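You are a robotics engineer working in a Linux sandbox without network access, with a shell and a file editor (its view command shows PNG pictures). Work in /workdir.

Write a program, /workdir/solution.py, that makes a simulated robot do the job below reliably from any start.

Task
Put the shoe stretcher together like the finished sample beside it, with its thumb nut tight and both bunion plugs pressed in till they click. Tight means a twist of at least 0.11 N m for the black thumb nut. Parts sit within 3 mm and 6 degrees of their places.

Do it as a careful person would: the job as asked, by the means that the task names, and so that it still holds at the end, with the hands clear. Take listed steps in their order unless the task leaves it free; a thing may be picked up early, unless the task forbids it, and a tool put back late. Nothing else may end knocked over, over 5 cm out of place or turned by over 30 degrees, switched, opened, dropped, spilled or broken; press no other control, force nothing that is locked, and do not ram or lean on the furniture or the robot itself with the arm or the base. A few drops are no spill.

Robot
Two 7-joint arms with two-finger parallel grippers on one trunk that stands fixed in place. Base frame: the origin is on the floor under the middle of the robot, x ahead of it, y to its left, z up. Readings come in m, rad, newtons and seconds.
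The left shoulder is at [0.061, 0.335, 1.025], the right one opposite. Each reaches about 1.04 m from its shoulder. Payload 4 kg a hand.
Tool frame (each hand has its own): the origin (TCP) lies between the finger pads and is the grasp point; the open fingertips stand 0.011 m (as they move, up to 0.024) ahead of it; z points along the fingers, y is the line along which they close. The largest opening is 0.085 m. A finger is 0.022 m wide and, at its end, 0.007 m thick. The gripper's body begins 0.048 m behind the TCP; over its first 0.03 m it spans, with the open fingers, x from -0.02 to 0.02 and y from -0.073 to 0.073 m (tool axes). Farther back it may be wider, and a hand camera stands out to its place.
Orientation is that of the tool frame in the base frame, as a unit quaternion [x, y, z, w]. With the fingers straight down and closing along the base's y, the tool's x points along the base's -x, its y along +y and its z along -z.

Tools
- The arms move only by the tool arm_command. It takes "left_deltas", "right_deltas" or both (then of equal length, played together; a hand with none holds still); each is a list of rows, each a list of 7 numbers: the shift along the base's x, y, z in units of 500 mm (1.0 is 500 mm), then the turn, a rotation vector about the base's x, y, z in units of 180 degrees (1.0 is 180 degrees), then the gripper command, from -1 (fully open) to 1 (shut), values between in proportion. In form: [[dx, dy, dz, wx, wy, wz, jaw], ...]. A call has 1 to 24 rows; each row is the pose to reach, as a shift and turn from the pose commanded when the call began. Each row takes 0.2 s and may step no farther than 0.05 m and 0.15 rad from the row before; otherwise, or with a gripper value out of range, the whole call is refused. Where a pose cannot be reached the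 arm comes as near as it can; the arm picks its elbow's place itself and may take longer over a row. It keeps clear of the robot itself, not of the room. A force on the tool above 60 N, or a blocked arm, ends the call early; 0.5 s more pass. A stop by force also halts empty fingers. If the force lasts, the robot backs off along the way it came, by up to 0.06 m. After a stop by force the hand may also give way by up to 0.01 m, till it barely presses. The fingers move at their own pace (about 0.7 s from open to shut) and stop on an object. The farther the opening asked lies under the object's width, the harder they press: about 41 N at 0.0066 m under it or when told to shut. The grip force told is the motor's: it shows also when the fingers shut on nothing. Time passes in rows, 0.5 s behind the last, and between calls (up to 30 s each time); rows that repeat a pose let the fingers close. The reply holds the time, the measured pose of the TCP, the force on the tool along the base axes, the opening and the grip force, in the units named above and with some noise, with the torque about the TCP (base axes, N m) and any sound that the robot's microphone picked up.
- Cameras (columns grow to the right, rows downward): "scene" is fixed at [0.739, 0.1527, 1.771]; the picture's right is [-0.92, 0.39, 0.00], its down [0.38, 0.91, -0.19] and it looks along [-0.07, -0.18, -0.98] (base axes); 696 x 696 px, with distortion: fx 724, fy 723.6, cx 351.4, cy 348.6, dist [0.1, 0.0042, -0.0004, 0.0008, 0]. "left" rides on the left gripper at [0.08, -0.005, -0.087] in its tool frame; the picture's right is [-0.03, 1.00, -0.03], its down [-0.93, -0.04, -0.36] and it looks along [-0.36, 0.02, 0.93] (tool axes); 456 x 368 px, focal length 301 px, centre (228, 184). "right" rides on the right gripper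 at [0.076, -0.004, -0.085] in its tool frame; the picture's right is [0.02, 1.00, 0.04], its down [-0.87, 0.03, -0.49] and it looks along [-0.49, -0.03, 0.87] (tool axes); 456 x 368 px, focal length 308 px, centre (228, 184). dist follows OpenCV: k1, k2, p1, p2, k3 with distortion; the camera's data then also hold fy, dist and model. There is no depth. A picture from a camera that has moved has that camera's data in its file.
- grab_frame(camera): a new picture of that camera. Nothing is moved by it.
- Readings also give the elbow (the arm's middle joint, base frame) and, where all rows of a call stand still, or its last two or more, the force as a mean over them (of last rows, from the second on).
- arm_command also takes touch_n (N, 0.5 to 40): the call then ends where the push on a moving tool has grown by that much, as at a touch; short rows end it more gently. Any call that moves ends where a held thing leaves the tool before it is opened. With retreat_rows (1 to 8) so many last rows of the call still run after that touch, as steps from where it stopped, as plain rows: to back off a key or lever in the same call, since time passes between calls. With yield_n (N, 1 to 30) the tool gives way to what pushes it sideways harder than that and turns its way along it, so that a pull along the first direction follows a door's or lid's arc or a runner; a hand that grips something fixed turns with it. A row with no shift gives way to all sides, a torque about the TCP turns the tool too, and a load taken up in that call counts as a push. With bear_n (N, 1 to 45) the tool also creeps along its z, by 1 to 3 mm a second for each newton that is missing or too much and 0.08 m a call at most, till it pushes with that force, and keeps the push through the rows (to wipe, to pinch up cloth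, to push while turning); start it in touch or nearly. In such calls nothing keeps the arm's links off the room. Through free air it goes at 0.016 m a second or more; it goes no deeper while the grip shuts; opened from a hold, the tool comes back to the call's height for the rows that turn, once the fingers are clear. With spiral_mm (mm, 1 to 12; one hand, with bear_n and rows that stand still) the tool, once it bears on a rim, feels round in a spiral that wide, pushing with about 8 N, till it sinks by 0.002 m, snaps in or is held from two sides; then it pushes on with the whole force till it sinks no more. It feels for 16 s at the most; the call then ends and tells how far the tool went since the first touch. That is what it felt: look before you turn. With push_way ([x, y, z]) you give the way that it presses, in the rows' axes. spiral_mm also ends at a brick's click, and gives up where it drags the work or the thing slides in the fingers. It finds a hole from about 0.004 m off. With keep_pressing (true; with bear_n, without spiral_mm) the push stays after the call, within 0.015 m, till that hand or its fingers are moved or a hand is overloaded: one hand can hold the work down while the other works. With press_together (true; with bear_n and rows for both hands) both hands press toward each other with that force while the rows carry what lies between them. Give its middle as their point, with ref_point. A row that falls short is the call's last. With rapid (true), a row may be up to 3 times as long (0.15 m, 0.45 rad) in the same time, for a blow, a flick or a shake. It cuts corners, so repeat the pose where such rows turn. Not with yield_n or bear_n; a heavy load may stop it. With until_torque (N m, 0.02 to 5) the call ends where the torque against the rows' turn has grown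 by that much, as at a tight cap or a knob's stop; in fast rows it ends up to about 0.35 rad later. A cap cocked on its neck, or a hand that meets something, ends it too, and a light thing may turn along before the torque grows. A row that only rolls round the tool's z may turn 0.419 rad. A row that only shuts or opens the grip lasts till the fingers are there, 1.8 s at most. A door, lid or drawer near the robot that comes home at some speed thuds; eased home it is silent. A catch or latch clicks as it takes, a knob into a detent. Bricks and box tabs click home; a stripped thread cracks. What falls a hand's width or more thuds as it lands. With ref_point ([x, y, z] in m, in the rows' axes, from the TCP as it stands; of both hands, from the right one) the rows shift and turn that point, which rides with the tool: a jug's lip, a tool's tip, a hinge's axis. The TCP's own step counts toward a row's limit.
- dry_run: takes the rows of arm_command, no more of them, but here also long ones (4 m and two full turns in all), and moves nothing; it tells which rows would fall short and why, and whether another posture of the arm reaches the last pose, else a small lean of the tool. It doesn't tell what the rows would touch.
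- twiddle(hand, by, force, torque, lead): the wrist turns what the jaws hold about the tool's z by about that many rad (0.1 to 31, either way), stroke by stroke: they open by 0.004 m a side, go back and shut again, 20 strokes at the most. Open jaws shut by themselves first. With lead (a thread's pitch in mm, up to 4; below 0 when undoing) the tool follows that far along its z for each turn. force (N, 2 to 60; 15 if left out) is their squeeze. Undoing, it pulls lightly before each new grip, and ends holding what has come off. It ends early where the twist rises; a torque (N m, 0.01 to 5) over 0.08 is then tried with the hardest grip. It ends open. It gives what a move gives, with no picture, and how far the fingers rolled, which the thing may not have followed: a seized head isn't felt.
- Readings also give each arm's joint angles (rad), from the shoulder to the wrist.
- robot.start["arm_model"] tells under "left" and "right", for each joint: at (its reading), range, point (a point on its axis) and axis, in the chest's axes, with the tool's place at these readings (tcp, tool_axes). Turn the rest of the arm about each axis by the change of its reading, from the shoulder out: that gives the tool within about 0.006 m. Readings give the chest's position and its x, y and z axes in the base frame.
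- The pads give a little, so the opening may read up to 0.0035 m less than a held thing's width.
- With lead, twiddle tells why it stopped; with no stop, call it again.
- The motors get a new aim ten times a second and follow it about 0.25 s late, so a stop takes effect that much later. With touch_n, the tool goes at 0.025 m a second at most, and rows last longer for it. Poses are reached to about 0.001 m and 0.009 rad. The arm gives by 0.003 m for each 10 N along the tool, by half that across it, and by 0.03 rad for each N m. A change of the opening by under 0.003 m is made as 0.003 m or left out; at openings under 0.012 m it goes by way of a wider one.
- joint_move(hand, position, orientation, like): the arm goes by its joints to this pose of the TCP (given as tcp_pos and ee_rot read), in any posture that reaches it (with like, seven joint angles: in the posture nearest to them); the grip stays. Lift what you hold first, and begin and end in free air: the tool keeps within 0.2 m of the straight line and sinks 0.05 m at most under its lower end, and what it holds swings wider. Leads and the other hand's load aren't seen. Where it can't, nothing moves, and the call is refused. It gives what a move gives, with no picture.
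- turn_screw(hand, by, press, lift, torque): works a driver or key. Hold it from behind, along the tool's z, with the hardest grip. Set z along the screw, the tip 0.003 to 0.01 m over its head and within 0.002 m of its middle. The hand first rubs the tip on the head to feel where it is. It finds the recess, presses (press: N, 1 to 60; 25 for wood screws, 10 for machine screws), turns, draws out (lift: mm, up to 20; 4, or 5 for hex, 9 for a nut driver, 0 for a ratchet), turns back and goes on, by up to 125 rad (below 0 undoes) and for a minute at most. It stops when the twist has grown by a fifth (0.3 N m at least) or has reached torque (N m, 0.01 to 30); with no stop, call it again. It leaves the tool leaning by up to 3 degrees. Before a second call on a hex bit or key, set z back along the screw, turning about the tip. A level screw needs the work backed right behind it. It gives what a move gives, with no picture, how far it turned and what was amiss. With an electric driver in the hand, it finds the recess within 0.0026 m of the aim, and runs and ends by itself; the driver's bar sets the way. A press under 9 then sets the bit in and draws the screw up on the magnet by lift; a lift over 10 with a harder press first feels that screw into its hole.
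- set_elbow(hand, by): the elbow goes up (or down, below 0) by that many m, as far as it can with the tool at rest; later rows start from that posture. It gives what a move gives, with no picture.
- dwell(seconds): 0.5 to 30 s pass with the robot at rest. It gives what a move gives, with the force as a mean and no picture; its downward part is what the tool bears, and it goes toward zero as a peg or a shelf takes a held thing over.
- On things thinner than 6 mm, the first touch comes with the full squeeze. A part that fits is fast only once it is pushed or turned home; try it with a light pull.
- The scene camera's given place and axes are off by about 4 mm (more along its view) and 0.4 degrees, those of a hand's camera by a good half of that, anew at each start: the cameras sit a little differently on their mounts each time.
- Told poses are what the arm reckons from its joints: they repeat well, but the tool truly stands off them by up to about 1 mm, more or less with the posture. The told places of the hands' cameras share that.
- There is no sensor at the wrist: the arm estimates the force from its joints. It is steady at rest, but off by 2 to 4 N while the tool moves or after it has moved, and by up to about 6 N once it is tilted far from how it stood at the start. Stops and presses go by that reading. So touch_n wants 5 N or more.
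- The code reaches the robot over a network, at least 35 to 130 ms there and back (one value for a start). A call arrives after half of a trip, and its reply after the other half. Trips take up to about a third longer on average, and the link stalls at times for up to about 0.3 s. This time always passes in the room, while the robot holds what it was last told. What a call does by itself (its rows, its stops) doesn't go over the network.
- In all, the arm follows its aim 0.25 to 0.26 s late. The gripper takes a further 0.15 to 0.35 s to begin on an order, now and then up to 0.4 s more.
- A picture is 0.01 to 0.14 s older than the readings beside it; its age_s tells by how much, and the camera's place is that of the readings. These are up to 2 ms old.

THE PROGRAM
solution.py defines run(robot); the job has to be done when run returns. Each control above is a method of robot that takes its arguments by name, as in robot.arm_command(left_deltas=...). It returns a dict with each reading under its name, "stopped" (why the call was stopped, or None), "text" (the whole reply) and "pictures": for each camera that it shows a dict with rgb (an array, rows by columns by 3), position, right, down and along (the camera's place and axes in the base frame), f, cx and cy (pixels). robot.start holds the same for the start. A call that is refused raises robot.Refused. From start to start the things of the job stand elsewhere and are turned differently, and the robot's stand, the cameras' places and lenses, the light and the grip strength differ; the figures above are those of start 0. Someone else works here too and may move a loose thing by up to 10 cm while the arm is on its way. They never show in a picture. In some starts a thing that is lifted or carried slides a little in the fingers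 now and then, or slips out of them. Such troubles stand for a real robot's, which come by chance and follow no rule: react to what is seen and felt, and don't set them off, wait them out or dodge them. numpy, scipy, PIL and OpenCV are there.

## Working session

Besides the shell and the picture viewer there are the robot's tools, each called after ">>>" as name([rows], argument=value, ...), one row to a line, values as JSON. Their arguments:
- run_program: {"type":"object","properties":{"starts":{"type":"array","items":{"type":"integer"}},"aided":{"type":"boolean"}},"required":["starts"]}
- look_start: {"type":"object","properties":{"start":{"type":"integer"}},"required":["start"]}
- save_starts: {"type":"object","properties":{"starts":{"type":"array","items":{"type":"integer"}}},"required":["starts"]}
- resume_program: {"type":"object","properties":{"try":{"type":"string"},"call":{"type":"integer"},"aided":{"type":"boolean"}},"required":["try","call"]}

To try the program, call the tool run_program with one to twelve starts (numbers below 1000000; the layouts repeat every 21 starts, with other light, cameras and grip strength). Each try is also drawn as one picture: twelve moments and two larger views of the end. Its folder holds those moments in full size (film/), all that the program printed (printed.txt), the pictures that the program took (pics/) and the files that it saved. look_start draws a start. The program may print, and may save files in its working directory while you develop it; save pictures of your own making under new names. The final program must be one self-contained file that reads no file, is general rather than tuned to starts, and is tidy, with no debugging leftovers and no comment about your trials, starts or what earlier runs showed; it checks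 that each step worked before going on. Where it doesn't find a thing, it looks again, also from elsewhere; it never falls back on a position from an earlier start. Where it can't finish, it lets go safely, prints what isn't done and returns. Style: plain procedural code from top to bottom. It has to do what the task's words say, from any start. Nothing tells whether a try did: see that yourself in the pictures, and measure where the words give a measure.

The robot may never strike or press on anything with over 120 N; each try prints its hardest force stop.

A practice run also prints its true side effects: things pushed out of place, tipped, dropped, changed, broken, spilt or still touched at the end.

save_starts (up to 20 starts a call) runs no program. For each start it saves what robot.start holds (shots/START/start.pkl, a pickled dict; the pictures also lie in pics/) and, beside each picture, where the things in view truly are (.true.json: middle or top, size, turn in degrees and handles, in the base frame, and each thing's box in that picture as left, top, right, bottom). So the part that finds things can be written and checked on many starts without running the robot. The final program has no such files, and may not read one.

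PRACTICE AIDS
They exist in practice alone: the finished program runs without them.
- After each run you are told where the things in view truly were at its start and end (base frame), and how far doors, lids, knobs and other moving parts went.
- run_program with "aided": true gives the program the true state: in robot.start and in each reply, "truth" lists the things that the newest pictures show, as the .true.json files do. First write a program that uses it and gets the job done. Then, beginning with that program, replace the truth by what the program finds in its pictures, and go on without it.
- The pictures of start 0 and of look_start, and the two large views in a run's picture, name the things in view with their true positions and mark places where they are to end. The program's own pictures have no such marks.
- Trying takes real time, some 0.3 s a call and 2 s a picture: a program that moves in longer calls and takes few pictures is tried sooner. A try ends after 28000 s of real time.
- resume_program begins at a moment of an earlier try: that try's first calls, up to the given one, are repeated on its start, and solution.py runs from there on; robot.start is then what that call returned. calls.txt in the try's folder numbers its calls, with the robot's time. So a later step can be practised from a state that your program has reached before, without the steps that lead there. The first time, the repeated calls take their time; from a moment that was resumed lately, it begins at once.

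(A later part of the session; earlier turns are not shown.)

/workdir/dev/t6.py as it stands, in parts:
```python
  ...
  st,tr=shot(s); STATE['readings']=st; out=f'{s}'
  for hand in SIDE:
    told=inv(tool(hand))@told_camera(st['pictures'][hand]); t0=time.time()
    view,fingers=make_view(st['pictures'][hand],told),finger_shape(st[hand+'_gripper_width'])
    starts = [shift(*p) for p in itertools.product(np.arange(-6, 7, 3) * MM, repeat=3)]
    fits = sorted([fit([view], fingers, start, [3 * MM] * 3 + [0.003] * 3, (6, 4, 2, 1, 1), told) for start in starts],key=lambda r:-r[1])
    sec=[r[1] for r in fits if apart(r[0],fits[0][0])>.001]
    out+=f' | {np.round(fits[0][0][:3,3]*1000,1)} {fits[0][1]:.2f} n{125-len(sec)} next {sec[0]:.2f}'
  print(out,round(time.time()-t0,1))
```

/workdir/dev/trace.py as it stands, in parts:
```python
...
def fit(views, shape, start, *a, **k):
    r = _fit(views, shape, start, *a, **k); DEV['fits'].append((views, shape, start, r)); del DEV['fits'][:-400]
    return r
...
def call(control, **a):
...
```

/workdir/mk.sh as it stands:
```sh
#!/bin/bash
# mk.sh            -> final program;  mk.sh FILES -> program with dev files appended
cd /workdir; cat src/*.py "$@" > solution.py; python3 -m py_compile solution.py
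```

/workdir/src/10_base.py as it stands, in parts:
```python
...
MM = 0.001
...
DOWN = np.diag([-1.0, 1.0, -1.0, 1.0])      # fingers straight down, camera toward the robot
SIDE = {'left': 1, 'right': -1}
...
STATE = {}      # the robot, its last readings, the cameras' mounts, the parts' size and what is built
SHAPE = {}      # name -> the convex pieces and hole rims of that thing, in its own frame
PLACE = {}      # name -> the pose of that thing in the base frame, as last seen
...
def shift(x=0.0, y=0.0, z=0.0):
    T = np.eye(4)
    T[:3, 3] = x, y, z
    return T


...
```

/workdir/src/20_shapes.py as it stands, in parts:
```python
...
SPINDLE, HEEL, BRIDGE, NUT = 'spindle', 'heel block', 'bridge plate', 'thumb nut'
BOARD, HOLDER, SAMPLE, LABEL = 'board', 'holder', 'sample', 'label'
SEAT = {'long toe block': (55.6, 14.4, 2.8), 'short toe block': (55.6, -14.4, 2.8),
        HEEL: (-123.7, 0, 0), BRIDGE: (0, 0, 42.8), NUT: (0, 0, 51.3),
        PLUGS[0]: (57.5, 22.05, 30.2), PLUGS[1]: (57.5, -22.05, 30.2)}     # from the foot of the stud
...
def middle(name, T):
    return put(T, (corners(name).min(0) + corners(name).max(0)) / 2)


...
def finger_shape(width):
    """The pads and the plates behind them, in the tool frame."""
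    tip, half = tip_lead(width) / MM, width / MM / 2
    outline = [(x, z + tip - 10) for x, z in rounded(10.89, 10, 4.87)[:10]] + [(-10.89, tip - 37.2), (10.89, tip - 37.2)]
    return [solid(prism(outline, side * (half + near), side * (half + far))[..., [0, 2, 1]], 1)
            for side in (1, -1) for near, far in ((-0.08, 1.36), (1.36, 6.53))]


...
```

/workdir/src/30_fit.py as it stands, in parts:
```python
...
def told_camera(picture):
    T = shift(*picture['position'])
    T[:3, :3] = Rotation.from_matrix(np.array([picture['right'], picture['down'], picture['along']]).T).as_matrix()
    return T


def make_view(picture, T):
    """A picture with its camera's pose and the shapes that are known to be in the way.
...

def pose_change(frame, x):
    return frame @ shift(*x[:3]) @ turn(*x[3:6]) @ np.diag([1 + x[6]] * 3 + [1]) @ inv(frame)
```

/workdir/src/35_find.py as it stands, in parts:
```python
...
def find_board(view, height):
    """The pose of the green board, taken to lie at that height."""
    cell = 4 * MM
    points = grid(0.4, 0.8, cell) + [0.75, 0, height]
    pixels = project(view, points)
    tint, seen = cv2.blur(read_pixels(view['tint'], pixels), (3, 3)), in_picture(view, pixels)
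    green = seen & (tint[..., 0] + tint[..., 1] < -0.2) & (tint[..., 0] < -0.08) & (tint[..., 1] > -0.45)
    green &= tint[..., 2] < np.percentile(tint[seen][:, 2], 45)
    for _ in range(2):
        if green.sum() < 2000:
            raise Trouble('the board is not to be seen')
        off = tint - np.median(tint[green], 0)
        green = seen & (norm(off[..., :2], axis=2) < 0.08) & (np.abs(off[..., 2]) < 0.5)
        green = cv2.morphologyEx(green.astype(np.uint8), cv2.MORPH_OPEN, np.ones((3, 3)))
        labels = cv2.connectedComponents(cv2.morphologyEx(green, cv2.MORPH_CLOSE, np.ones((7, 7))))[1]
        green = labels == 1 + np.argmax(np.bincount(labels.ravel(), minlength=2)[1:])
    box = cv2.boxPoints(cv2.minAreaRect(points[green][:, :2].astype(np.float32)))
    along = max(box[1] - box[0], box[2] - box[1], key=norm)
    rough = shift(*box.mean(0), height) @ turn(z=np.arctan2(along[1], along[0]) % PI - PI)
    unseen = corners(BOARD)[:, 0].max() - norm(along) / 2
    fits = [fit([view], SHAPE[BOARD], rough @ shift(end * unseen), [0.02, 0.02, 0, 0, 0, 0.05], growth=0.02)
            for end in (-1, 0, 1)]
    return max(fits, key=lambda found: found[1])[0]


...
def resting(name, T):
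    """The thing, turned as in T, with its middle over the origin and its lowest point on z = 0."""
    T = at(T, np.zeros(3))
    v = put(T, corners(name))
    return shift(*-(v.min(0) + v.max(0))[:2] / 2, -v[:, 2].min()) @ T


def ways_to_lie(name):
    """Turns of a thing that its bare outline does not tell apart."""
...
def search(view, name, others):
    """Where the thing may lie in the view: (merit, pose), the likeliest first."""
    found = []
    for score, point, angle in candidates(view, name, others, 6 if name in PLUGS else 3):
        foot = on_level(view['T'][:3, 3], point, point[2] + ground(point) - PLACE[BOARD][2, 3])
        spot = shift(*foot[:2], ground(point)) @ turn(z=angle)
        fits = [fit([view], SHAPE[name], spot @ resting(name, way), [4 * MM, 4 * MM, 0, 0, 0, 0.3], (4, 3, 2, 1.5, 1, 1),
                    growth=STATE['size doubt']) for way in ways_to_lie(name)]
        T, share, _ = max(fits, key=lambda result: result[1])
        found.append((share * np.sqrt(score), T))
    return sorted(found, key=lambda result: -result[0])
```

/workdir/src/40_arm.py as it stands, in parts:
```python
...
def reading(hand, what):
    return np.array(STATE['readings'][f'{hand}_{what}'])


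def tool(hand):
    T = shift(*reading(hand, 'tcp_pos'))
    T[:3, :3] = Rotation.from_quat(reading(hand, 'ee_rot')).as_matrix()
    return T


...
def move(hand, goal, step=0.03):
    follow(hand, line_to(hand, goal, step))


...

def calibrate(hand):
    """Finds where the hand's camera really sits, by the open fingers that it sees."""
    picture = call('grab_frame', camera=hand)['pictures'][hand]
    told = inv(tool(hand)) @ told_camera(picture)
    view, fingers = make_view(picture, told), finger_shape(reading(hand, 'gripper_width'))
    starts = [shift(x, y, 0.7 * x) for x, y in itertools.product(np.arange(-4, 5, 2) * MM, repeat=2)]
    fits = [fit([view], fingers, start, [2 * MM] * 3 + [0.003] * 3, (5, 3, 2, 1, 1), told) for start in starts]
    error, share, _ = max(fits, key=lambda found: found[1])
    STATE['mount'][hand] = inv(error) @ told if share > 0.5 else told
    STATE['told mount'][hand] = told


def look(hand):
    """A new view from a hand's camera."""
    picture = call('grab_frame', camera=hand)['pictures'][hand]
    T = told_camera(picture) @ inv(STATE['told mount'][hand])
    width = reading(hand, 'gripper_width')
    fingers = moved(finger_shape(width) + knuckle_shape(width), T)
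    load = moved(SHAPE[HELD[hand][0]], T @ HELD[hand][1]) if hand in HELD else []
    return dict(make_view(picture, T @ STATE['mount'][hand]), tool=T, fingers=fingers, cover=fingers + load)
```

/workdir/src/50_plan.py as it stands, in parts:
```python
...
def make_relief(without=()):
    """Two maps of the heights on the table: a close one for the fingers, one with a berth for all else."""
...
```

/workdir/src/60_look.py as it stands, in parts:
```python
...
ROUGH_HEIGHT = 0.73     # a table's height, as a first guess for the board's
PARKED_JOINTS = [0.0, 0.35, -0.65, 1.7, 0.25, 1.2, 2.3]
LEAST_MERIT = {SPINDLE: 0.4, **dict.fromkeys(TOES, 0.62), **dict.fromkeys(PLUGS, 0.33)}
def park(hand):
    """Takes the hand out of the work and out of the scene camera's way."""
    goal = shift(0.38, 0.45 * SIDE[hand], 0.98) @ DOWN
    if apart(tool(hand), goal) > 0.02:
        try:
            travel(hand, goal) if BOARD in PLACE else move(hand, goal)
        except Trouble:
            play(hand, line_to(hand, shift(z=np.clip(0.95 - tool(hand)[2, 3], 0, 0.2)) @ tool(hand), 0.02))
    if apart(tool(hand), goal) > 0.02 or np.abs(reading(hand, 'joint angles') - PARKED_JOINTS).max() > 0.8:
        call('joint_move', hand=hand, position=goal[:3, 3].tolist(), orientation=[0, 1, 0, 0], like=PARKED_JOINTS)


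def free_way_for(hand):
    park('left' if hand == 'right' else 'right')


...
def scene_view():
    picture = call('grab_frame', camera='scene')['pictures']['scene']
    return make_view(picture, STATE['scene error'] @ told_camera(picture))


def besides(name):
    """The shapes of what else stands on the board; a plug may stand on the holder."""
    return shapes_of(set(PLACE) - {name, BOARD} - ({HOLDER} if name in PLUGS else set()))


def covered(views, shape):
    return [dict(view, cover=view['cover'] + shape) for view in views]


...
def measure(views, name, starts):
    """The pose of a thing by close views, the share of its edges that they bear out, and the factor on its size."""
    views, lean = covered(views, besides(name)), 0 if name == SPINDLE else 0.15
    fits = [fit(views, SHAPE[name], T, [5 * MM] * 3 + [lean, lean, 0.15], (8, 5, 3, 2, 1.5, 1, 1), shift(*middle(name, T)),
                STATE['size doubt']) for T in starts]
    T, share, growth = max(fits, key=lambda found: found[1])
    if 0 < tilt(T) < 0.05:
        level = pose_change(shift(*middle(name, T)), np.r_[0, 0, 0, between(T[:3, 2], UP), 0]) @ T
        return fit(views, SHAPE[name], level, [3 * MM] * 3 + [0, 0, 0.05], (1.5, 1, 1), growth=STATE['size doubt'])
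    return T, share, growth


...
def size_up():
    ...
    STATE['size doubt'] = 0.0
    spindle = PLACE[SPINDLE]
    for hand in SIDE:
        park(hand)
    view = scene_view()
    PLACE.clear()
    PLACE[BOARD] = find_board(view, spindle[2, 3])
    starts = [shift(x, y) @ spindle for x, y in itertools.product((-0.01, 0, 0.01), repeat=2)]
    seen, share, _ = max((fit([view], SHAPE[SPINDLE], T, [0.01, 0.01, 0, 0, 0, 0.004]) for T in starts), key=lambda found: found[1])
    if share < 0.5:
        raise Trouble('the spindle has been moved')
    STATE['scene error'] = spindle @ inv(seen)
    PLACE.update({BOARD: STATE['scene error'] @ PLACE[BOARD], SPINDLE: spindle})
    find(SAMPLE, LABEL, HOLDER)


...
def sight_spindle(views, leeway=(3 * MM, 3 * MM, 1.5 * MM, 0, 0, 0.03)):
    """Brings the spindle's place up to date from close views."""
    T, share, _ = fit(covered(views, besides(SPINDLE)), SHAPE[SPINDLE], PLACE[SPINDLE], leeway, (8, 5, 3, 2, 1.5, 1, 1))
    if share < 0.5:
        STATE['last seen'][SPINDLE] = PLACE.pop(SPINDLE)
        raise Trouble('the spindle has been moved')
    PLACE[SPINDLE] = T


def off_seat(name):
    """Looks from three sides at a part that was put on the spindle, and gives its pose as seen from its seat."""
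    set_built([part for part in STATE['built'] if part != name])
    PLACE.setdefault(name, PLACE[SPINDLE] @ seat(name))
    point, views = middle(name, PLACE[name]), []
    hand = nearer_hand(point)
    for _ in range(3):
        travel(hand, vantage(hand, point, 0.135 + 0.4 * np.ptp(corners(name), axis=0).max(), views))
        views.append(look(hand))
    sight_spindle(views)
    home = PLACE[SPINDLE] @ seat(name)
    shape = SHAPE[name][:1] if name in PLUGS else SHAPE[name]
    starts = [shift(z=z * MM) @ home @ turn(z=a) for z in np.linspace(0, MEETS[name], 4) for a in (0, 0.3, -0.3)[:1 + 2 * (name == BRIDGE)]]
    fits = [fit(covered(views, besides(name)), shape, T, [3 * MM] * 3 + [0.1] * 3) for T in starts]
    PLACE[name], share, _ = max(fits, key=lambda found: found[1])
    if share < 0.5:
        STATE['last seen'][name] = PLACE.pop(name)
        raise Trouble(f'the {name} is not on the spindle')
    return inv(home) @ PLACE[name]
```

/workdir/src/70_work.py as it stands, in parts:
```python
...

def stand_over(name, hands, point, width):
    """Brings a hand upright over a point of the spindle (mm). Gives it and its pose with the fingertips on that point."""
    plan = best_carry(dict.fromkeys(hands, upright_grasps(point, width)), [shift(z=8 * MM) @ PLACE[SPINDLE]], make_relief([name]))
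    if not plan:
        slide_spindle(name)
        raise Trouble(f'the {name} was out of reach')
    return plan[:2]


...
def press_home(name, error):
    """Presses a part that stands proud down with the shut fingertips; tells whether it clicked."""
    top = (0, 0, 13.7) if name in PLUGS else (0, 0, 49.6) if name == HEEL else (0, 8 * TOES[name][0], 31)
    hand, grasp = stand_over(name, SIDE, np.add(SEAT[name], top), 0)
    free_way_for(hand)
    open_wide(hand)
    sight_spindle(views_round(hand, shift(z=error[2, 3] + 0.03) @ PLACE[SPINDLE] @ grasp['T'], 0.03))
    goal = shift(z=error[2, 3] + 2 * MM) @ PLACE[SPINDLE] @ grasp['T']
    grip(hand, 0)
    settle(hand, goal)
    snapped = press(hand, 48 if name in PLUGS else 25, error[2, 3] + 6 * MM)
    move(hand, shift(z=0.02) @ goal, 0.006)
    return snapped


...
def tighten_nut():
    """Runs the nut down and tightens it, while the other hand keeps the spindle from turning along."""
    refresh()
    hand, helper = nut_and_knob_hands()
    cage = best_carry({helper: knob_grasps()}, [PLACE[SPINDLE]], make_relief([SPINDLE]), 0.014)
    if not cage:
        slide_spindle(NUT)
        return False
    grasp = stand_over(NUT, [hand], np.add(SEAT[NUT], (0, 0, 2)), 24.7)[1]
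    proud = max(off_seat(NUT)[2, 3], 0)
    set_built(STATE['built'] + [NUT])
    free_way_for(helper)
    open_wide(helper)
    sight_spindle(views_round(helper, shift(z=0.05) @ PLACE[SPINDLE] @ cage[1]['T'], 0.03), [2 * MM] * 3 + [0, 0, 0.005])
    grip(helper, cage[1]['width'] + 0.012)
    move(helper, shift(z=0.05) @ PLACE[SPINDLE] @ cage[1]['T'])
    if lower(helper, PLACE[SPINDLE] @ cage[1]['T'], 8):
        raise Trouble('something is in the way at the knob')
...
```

```bash
cd /workdir && cat > dev/ed.py <<'E'
import sys
def sub(f,*pairs):
    import glob
    f=glob.glob(f'/workdir/src/{f}*')[0] if f[0].isdigit() else f
    s=open(f).read()
    for a,b in zip(pairs[::2],pairs[1::2]):
        if isinstance(a,tuple):
            i=s.index(a[0]); j=s.index(a[1],i+1) if a[1] else len(s); s=s[:i]+b+s[j:]
        else:
            assert s.count(a)==1,(s.count(a),a); s=s.replace(a,b)
    open(f,'w').write(s)
E
python3 - <<'E'
exec(open('dev/ed.py').read())
sub('40',('def calibrate','def look'),'''def calibrate(hand):
    """Finds where the hand's camera really sits, by the open fingers that it sees."""
    pictures = STATE['robot'].start['pictures'][hand], call('grab_frame', camera=hand)['pictures'][hand]
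    told = inv(tool(hand)) @ told_camera(pictures[1])
    views, fingers = [make_view(picture, told) for picture in pictures], finger_shape(reading(hand, 'gripper_width'))
    starts = [shift(*point) for point in itertools.product(np.arange(-6, 7, 3) * MM, repeat=3)]
    fits = [fit(views, fingers, start, [3 * MM] * 3 + [0.003] * 3, (6, 4, 2, 1, 1), told) for start in starts]
    error, share, _ = max(fits, key=lambda found: found[1])
    STATE['mount'][hand] = inv(error) @ told if share > 0.5 else told
    STATE['told mount'][hand] = told


''')
sub('60',"PARKED_JOINTS = [0.0, 0.35, -0.65, 1.7, 0.25, 1.2, 2.3]","PARKED_JOINTS = [-1.1, 0.8, -1.6, 1.9, 0.7, 1.5, 2.4]",
"""    for hand in SIDE:
        park(hand)
    PLACE[BOARD] = find_board(scene_view(), ROUGH_HEIGHT)
    for hand in sorted(set(SIDE) - set(STATE['mount'])):
        free_way_for(hand)
        move(hand, shift(0.62, PLACE[BOARD][1, 3] / 2 + 0.2 * SIDE[hand], 0.9) @ DOWN)
        calibrate(hand)
""","""    for hand in SIDE:
        park(hand)
        calibrate(hand)
    PLACE[BOARD] = find_board(scene_view(), ROUGH_HEIGHT)
""",
"PARKED_JOINTS).max() > 0.8","PARKED_JOINTS).max() > 1.2",
"""    T, share, _ = fit(covered(views, besides(SPINDLE)), SHAPE[SPINDLE], PLACE[SPINDLE], leeway, (8, 5, 3, 2, 1.5, 1, 1))
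""","""    views = covered(views, besides(SPINDLE))
    starts = [PLACE[SPINDLE] @ shift(x * 2.5 * MM, y * 2.5 * MM) for x, y in ((0, 0), (1, 1), (1, -1), (-1, 1), (-1, -1))]
    T, share, _ = best_fit(views, SHAPE[SPINDLE], starts[:5 if views[1:] else 1], leeway, (8, 5, 3, 2, 1.5, 1, 1))
""",
"""    fits = [fit(views, SHAPE[name], T, [5 * MM] * 3 + [lean, lean, 0.15], (8, 5, 3, 2, 1.5, 1, 1), shift(*middle(name, T)),
                STATE['size doubt']) for T in starts]
    T, share, growth = max(fits, key=lambda found: found[1])
""","""    T, share, growth = best_fit(views, SHAPE[name], starts, [5 * MM] * 3 + [lean, lean, 0.15], (8, 5, 3, 2, 1.5, 1, 1),
                                growth=STATE['size doubt'])
""",
"max((fit([view], SHAPE[SPINDLE], T, [0.01, 0.01, 0, 0, 0, 0.004]) for T in starts), key=lambda found: found[1])","best_fit([view], SHAPE[SPINDLE], starts, [0.01, 0.01, 0, 0, 0, 0.004])",
"""    fits = [fit(covered(views, besides(name)), shape, T, [3 * MM] * 3 + [0.1] * 3) for T in starts]
    PLACE[name], share, _ = max(fits, key=lambda found: found[1])
""","""    PLACE[name], share, _ = best_fit(covered(views, besides(name)), shape, starts, [3 * MM] * 3 + [0.1] * 3)
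""")
sub('40',"""    fits = [fit(views, fingers, start, [3 * MM] * 3 + [0.003] * 3, (6, 4, 2, 1, 1), told) for start in starts]
    error, share, _ = max(fits, key=lambda found: found[1])
""","""    error, share, _ = best_fit(views, fingers, starts, [3 * MM] * 3 + [0.003] * 3, (6, 4, 2, 1, 1), told)
""")
sub('35',"""    fits = [fit([view], SHAPE[BOARD], rough @ shift(end * unseen), [0.02, 0.02, 0, 0, 0, 0.05], growth=0.02)
            for end in (-1, 0, 1)]
    return max(fits, key=lambda found: found[1])[0]""","""    starts = [rough @ shift(end * unseen) for end in (-1, 0, 1)]
    return best_fit([view], SHAPE[BOARD], starts, [0.02, 0.02, 0, 0, 0, 0.05], growth=0.02)[0]""",
"""        fits = [fit([view], SHAPE[name], spot @ resting(name, way), [4 * MM, 4 * MM, 0, 0, 0, 0.3], (4, 3, 2, 1.5, 1, 1),
                    growth=STATE['size doubt']) for way in ways_to_lie(name)]
        T, share, _ = max(fits, key=lambda result: result[1])
""","""        T, share, _ = best_fit([view], SHAPE[name], [spot @ resting(name, way) for way in ways_to_lie(name)],
                               [4 * MM, 4 * MM, 0, 0, 0, 0.3], (4, 3, 2, 1.5, 1, 1), growth=STATE['size doubt'])
""")
sub('30',"def pose_change",'''def best_fit(views, shape, starts, *arguments, **options):
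    return max((fit(views, shape, start, *arguments, **options) for start in starts), key=lambda found: found[1])


def pose_change''')
sub('70',"""    grasp = stand_over(NUT, [hand], np.add(SEAT[NUT], (0, 0, 2)), 24.7)[1]
""","""    grasp = stand_over(NUT, [hand], np.add(SEAT[NUT], (0, 0, 2)), 24.7, None)[1]
""","def stand_over(name, hands, point, width):","def stand_over(name, hands, point, width, relief):",
"[shift(z=8 * MM) @ PLACE[SPINDLE]], make_relief([name]))","[shift(z=8 * MM) @ PLACE[SPINDLE]], relief)",
"np.add(SEAT[name], top), 0)","np.add(SEAT[name], top), 0, make_relief([name]))")
E
./mk.sh dev/hook.py dev/trace.py
```

```text
(no output)
```

>>> run_program(starts=[15,18], aided=true)

```text
start 15: the program ran to its end; ended at 2071 s after 1141 calls; force stops 0; side effects: none; picture: runs/020_start15/film.png
truly, at the start (base frame, m): stretcher spindle middle [0.672, 0.044, 0.772], turned -96.0 degrees; long toe block middle [0.684, -0.265, 0.761], turned 148.0 degrees; short toe block middle [0.569, -0.243, 0.761], turned 45.0 degrees; brass bridge plate middle [0.586, 0.136, 0.745], turned -36.0 degrees; heel block middle [0.672, 0.295, 0.765], turned 164.0 degrees; black thumb nut middle [0.516, 0.027, 0.748], turned 94.0 degrees; white bunion plug middle [0.522, -0.132, 0.749], turned 72.0 degrees; white bunion plug middle [0.635, -0.162, 0.749], turned -73.0 degrees; stretcher work board middle [0.67, 0.014, 0.74], turned -94.0 degrees
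truly, at the end (base frame, m): stretcher spindle middle [0.637, 0.073, 0.772], turned -96.0 degrees; long toe block middle [0.65, -0.04, 0.765], turned -96.0 degrees; short toe block middle [0.603, -0.03, 0.765], turned -96.0 degrees; brass bridge plate middle [0.632, 0.013, 0.788], turned -96.0 degrees; heel block middle [0.643, 0.132, 0.765], turned -96.0 degrees; black thumb nut middle [0.631, 0.012, 0.799], turned -109.0 degrees; white bunion plug middle [0.647, -0.046, 0.775], turned -150.0 degrees; white bunion plug middle [0.64, -0.167, 0.749], turned -40.0 degrees
truly, parts that move: white left trainer tongue turns from 0 (shut) to 150 (open) degrees: 130.6 at the start, 130.6 to 130.6 on the way, 130.6 at the end
first plug: the first plug does not go on
first plug: the first plug does not go on
first plug: the first plug does not go on
Not done: second plug
END calls 1141 clock 2070.9 real 2510

start 18: the program ran to its end; ended at 754 s after 468 calls; force stops 0; side effects: none; picture: runs/020_start18/film.png
truly, at the start (base frame, m): stretcher spindle middle [0.684, -0.015, 0.765], turned -99.0 degrees; long toe block middle [0.618, -0.277, 0.753], turned 62.0 degrees; short toe block middle [0.746, -0.253, 0.753], turned -24.0 degrees; brass bridge plate middle [0.548, 0.14, 0.737], turned -179.0 degrees; heel block middle [0.59, 0.282, 0.758], turned -131.0 degrees; black thumb nut middle [0.508, 0.007, 0.739], turned -124.0 degrees; white bunion plug middle [0.615, -0.111, 0.74], turned -131.0 degrees; white bunion plug middle [0.521, -0.191, 0.74], turned 56.0 degrees; stretcher work board middle [0.675, 0.012, 0.732], turned -86.0 degrees; finished sample stretcher middle [0.785, 0.217, 0.766], turned -86.0 degrees
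truly, at the end (base frame, m): stretcher spindle middle [0.653, 0.083, 0.765], turned -86.0 degrees; long toe block middle [0.685, -0.03, 0.757], turned -86.0 degrees; short toe block middle [0.635, -0.028, 0.757], turned -86.0 degrees; brass bridge plate middle [0.548, 0.14, 0.737], turned -179.0 degrees; heel block middle [0.593, 0.234, 0.757], turned 132.0 degrees; black thumb nut middle [0.508, 0.007, 0.739], turned -124.0 degrees; white bunion plug middle [0.608, -0.109, 0.74], turned 160.0 degrees; white bunion plug middle [0.528, -0.19, 0.74], turned 6.0 degrees; red brush pot middle [0.717, 0.592, 0.761], turned 89.0 degrees
truly, parts that move: white left trainer tongue turns from 0 (shut) to 150 (open) degrees: 139.3 at the start, 139.3 to 139.3 on the way, 139.3 at the end
heel block: the spindle has been moved
heel block: the spindle has been moved
heel block: the left arm was stopped: stopped in row 5 (left hand): the held thing left the tool; the commande
heel block: the spindle has been moved
heel block: the spindle has been moved
heel block: the heel block is nowhere to be seen
heel block: the heel block is nowhere to be seen
heel block: the heel block is nowhere to be seen
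heel block: the heel block is nowhere to be seen
Not done: heel block, bridge plate, thumb nut, tightening, first plug, second plug
END calls 468 clock 753.5 real 748
```

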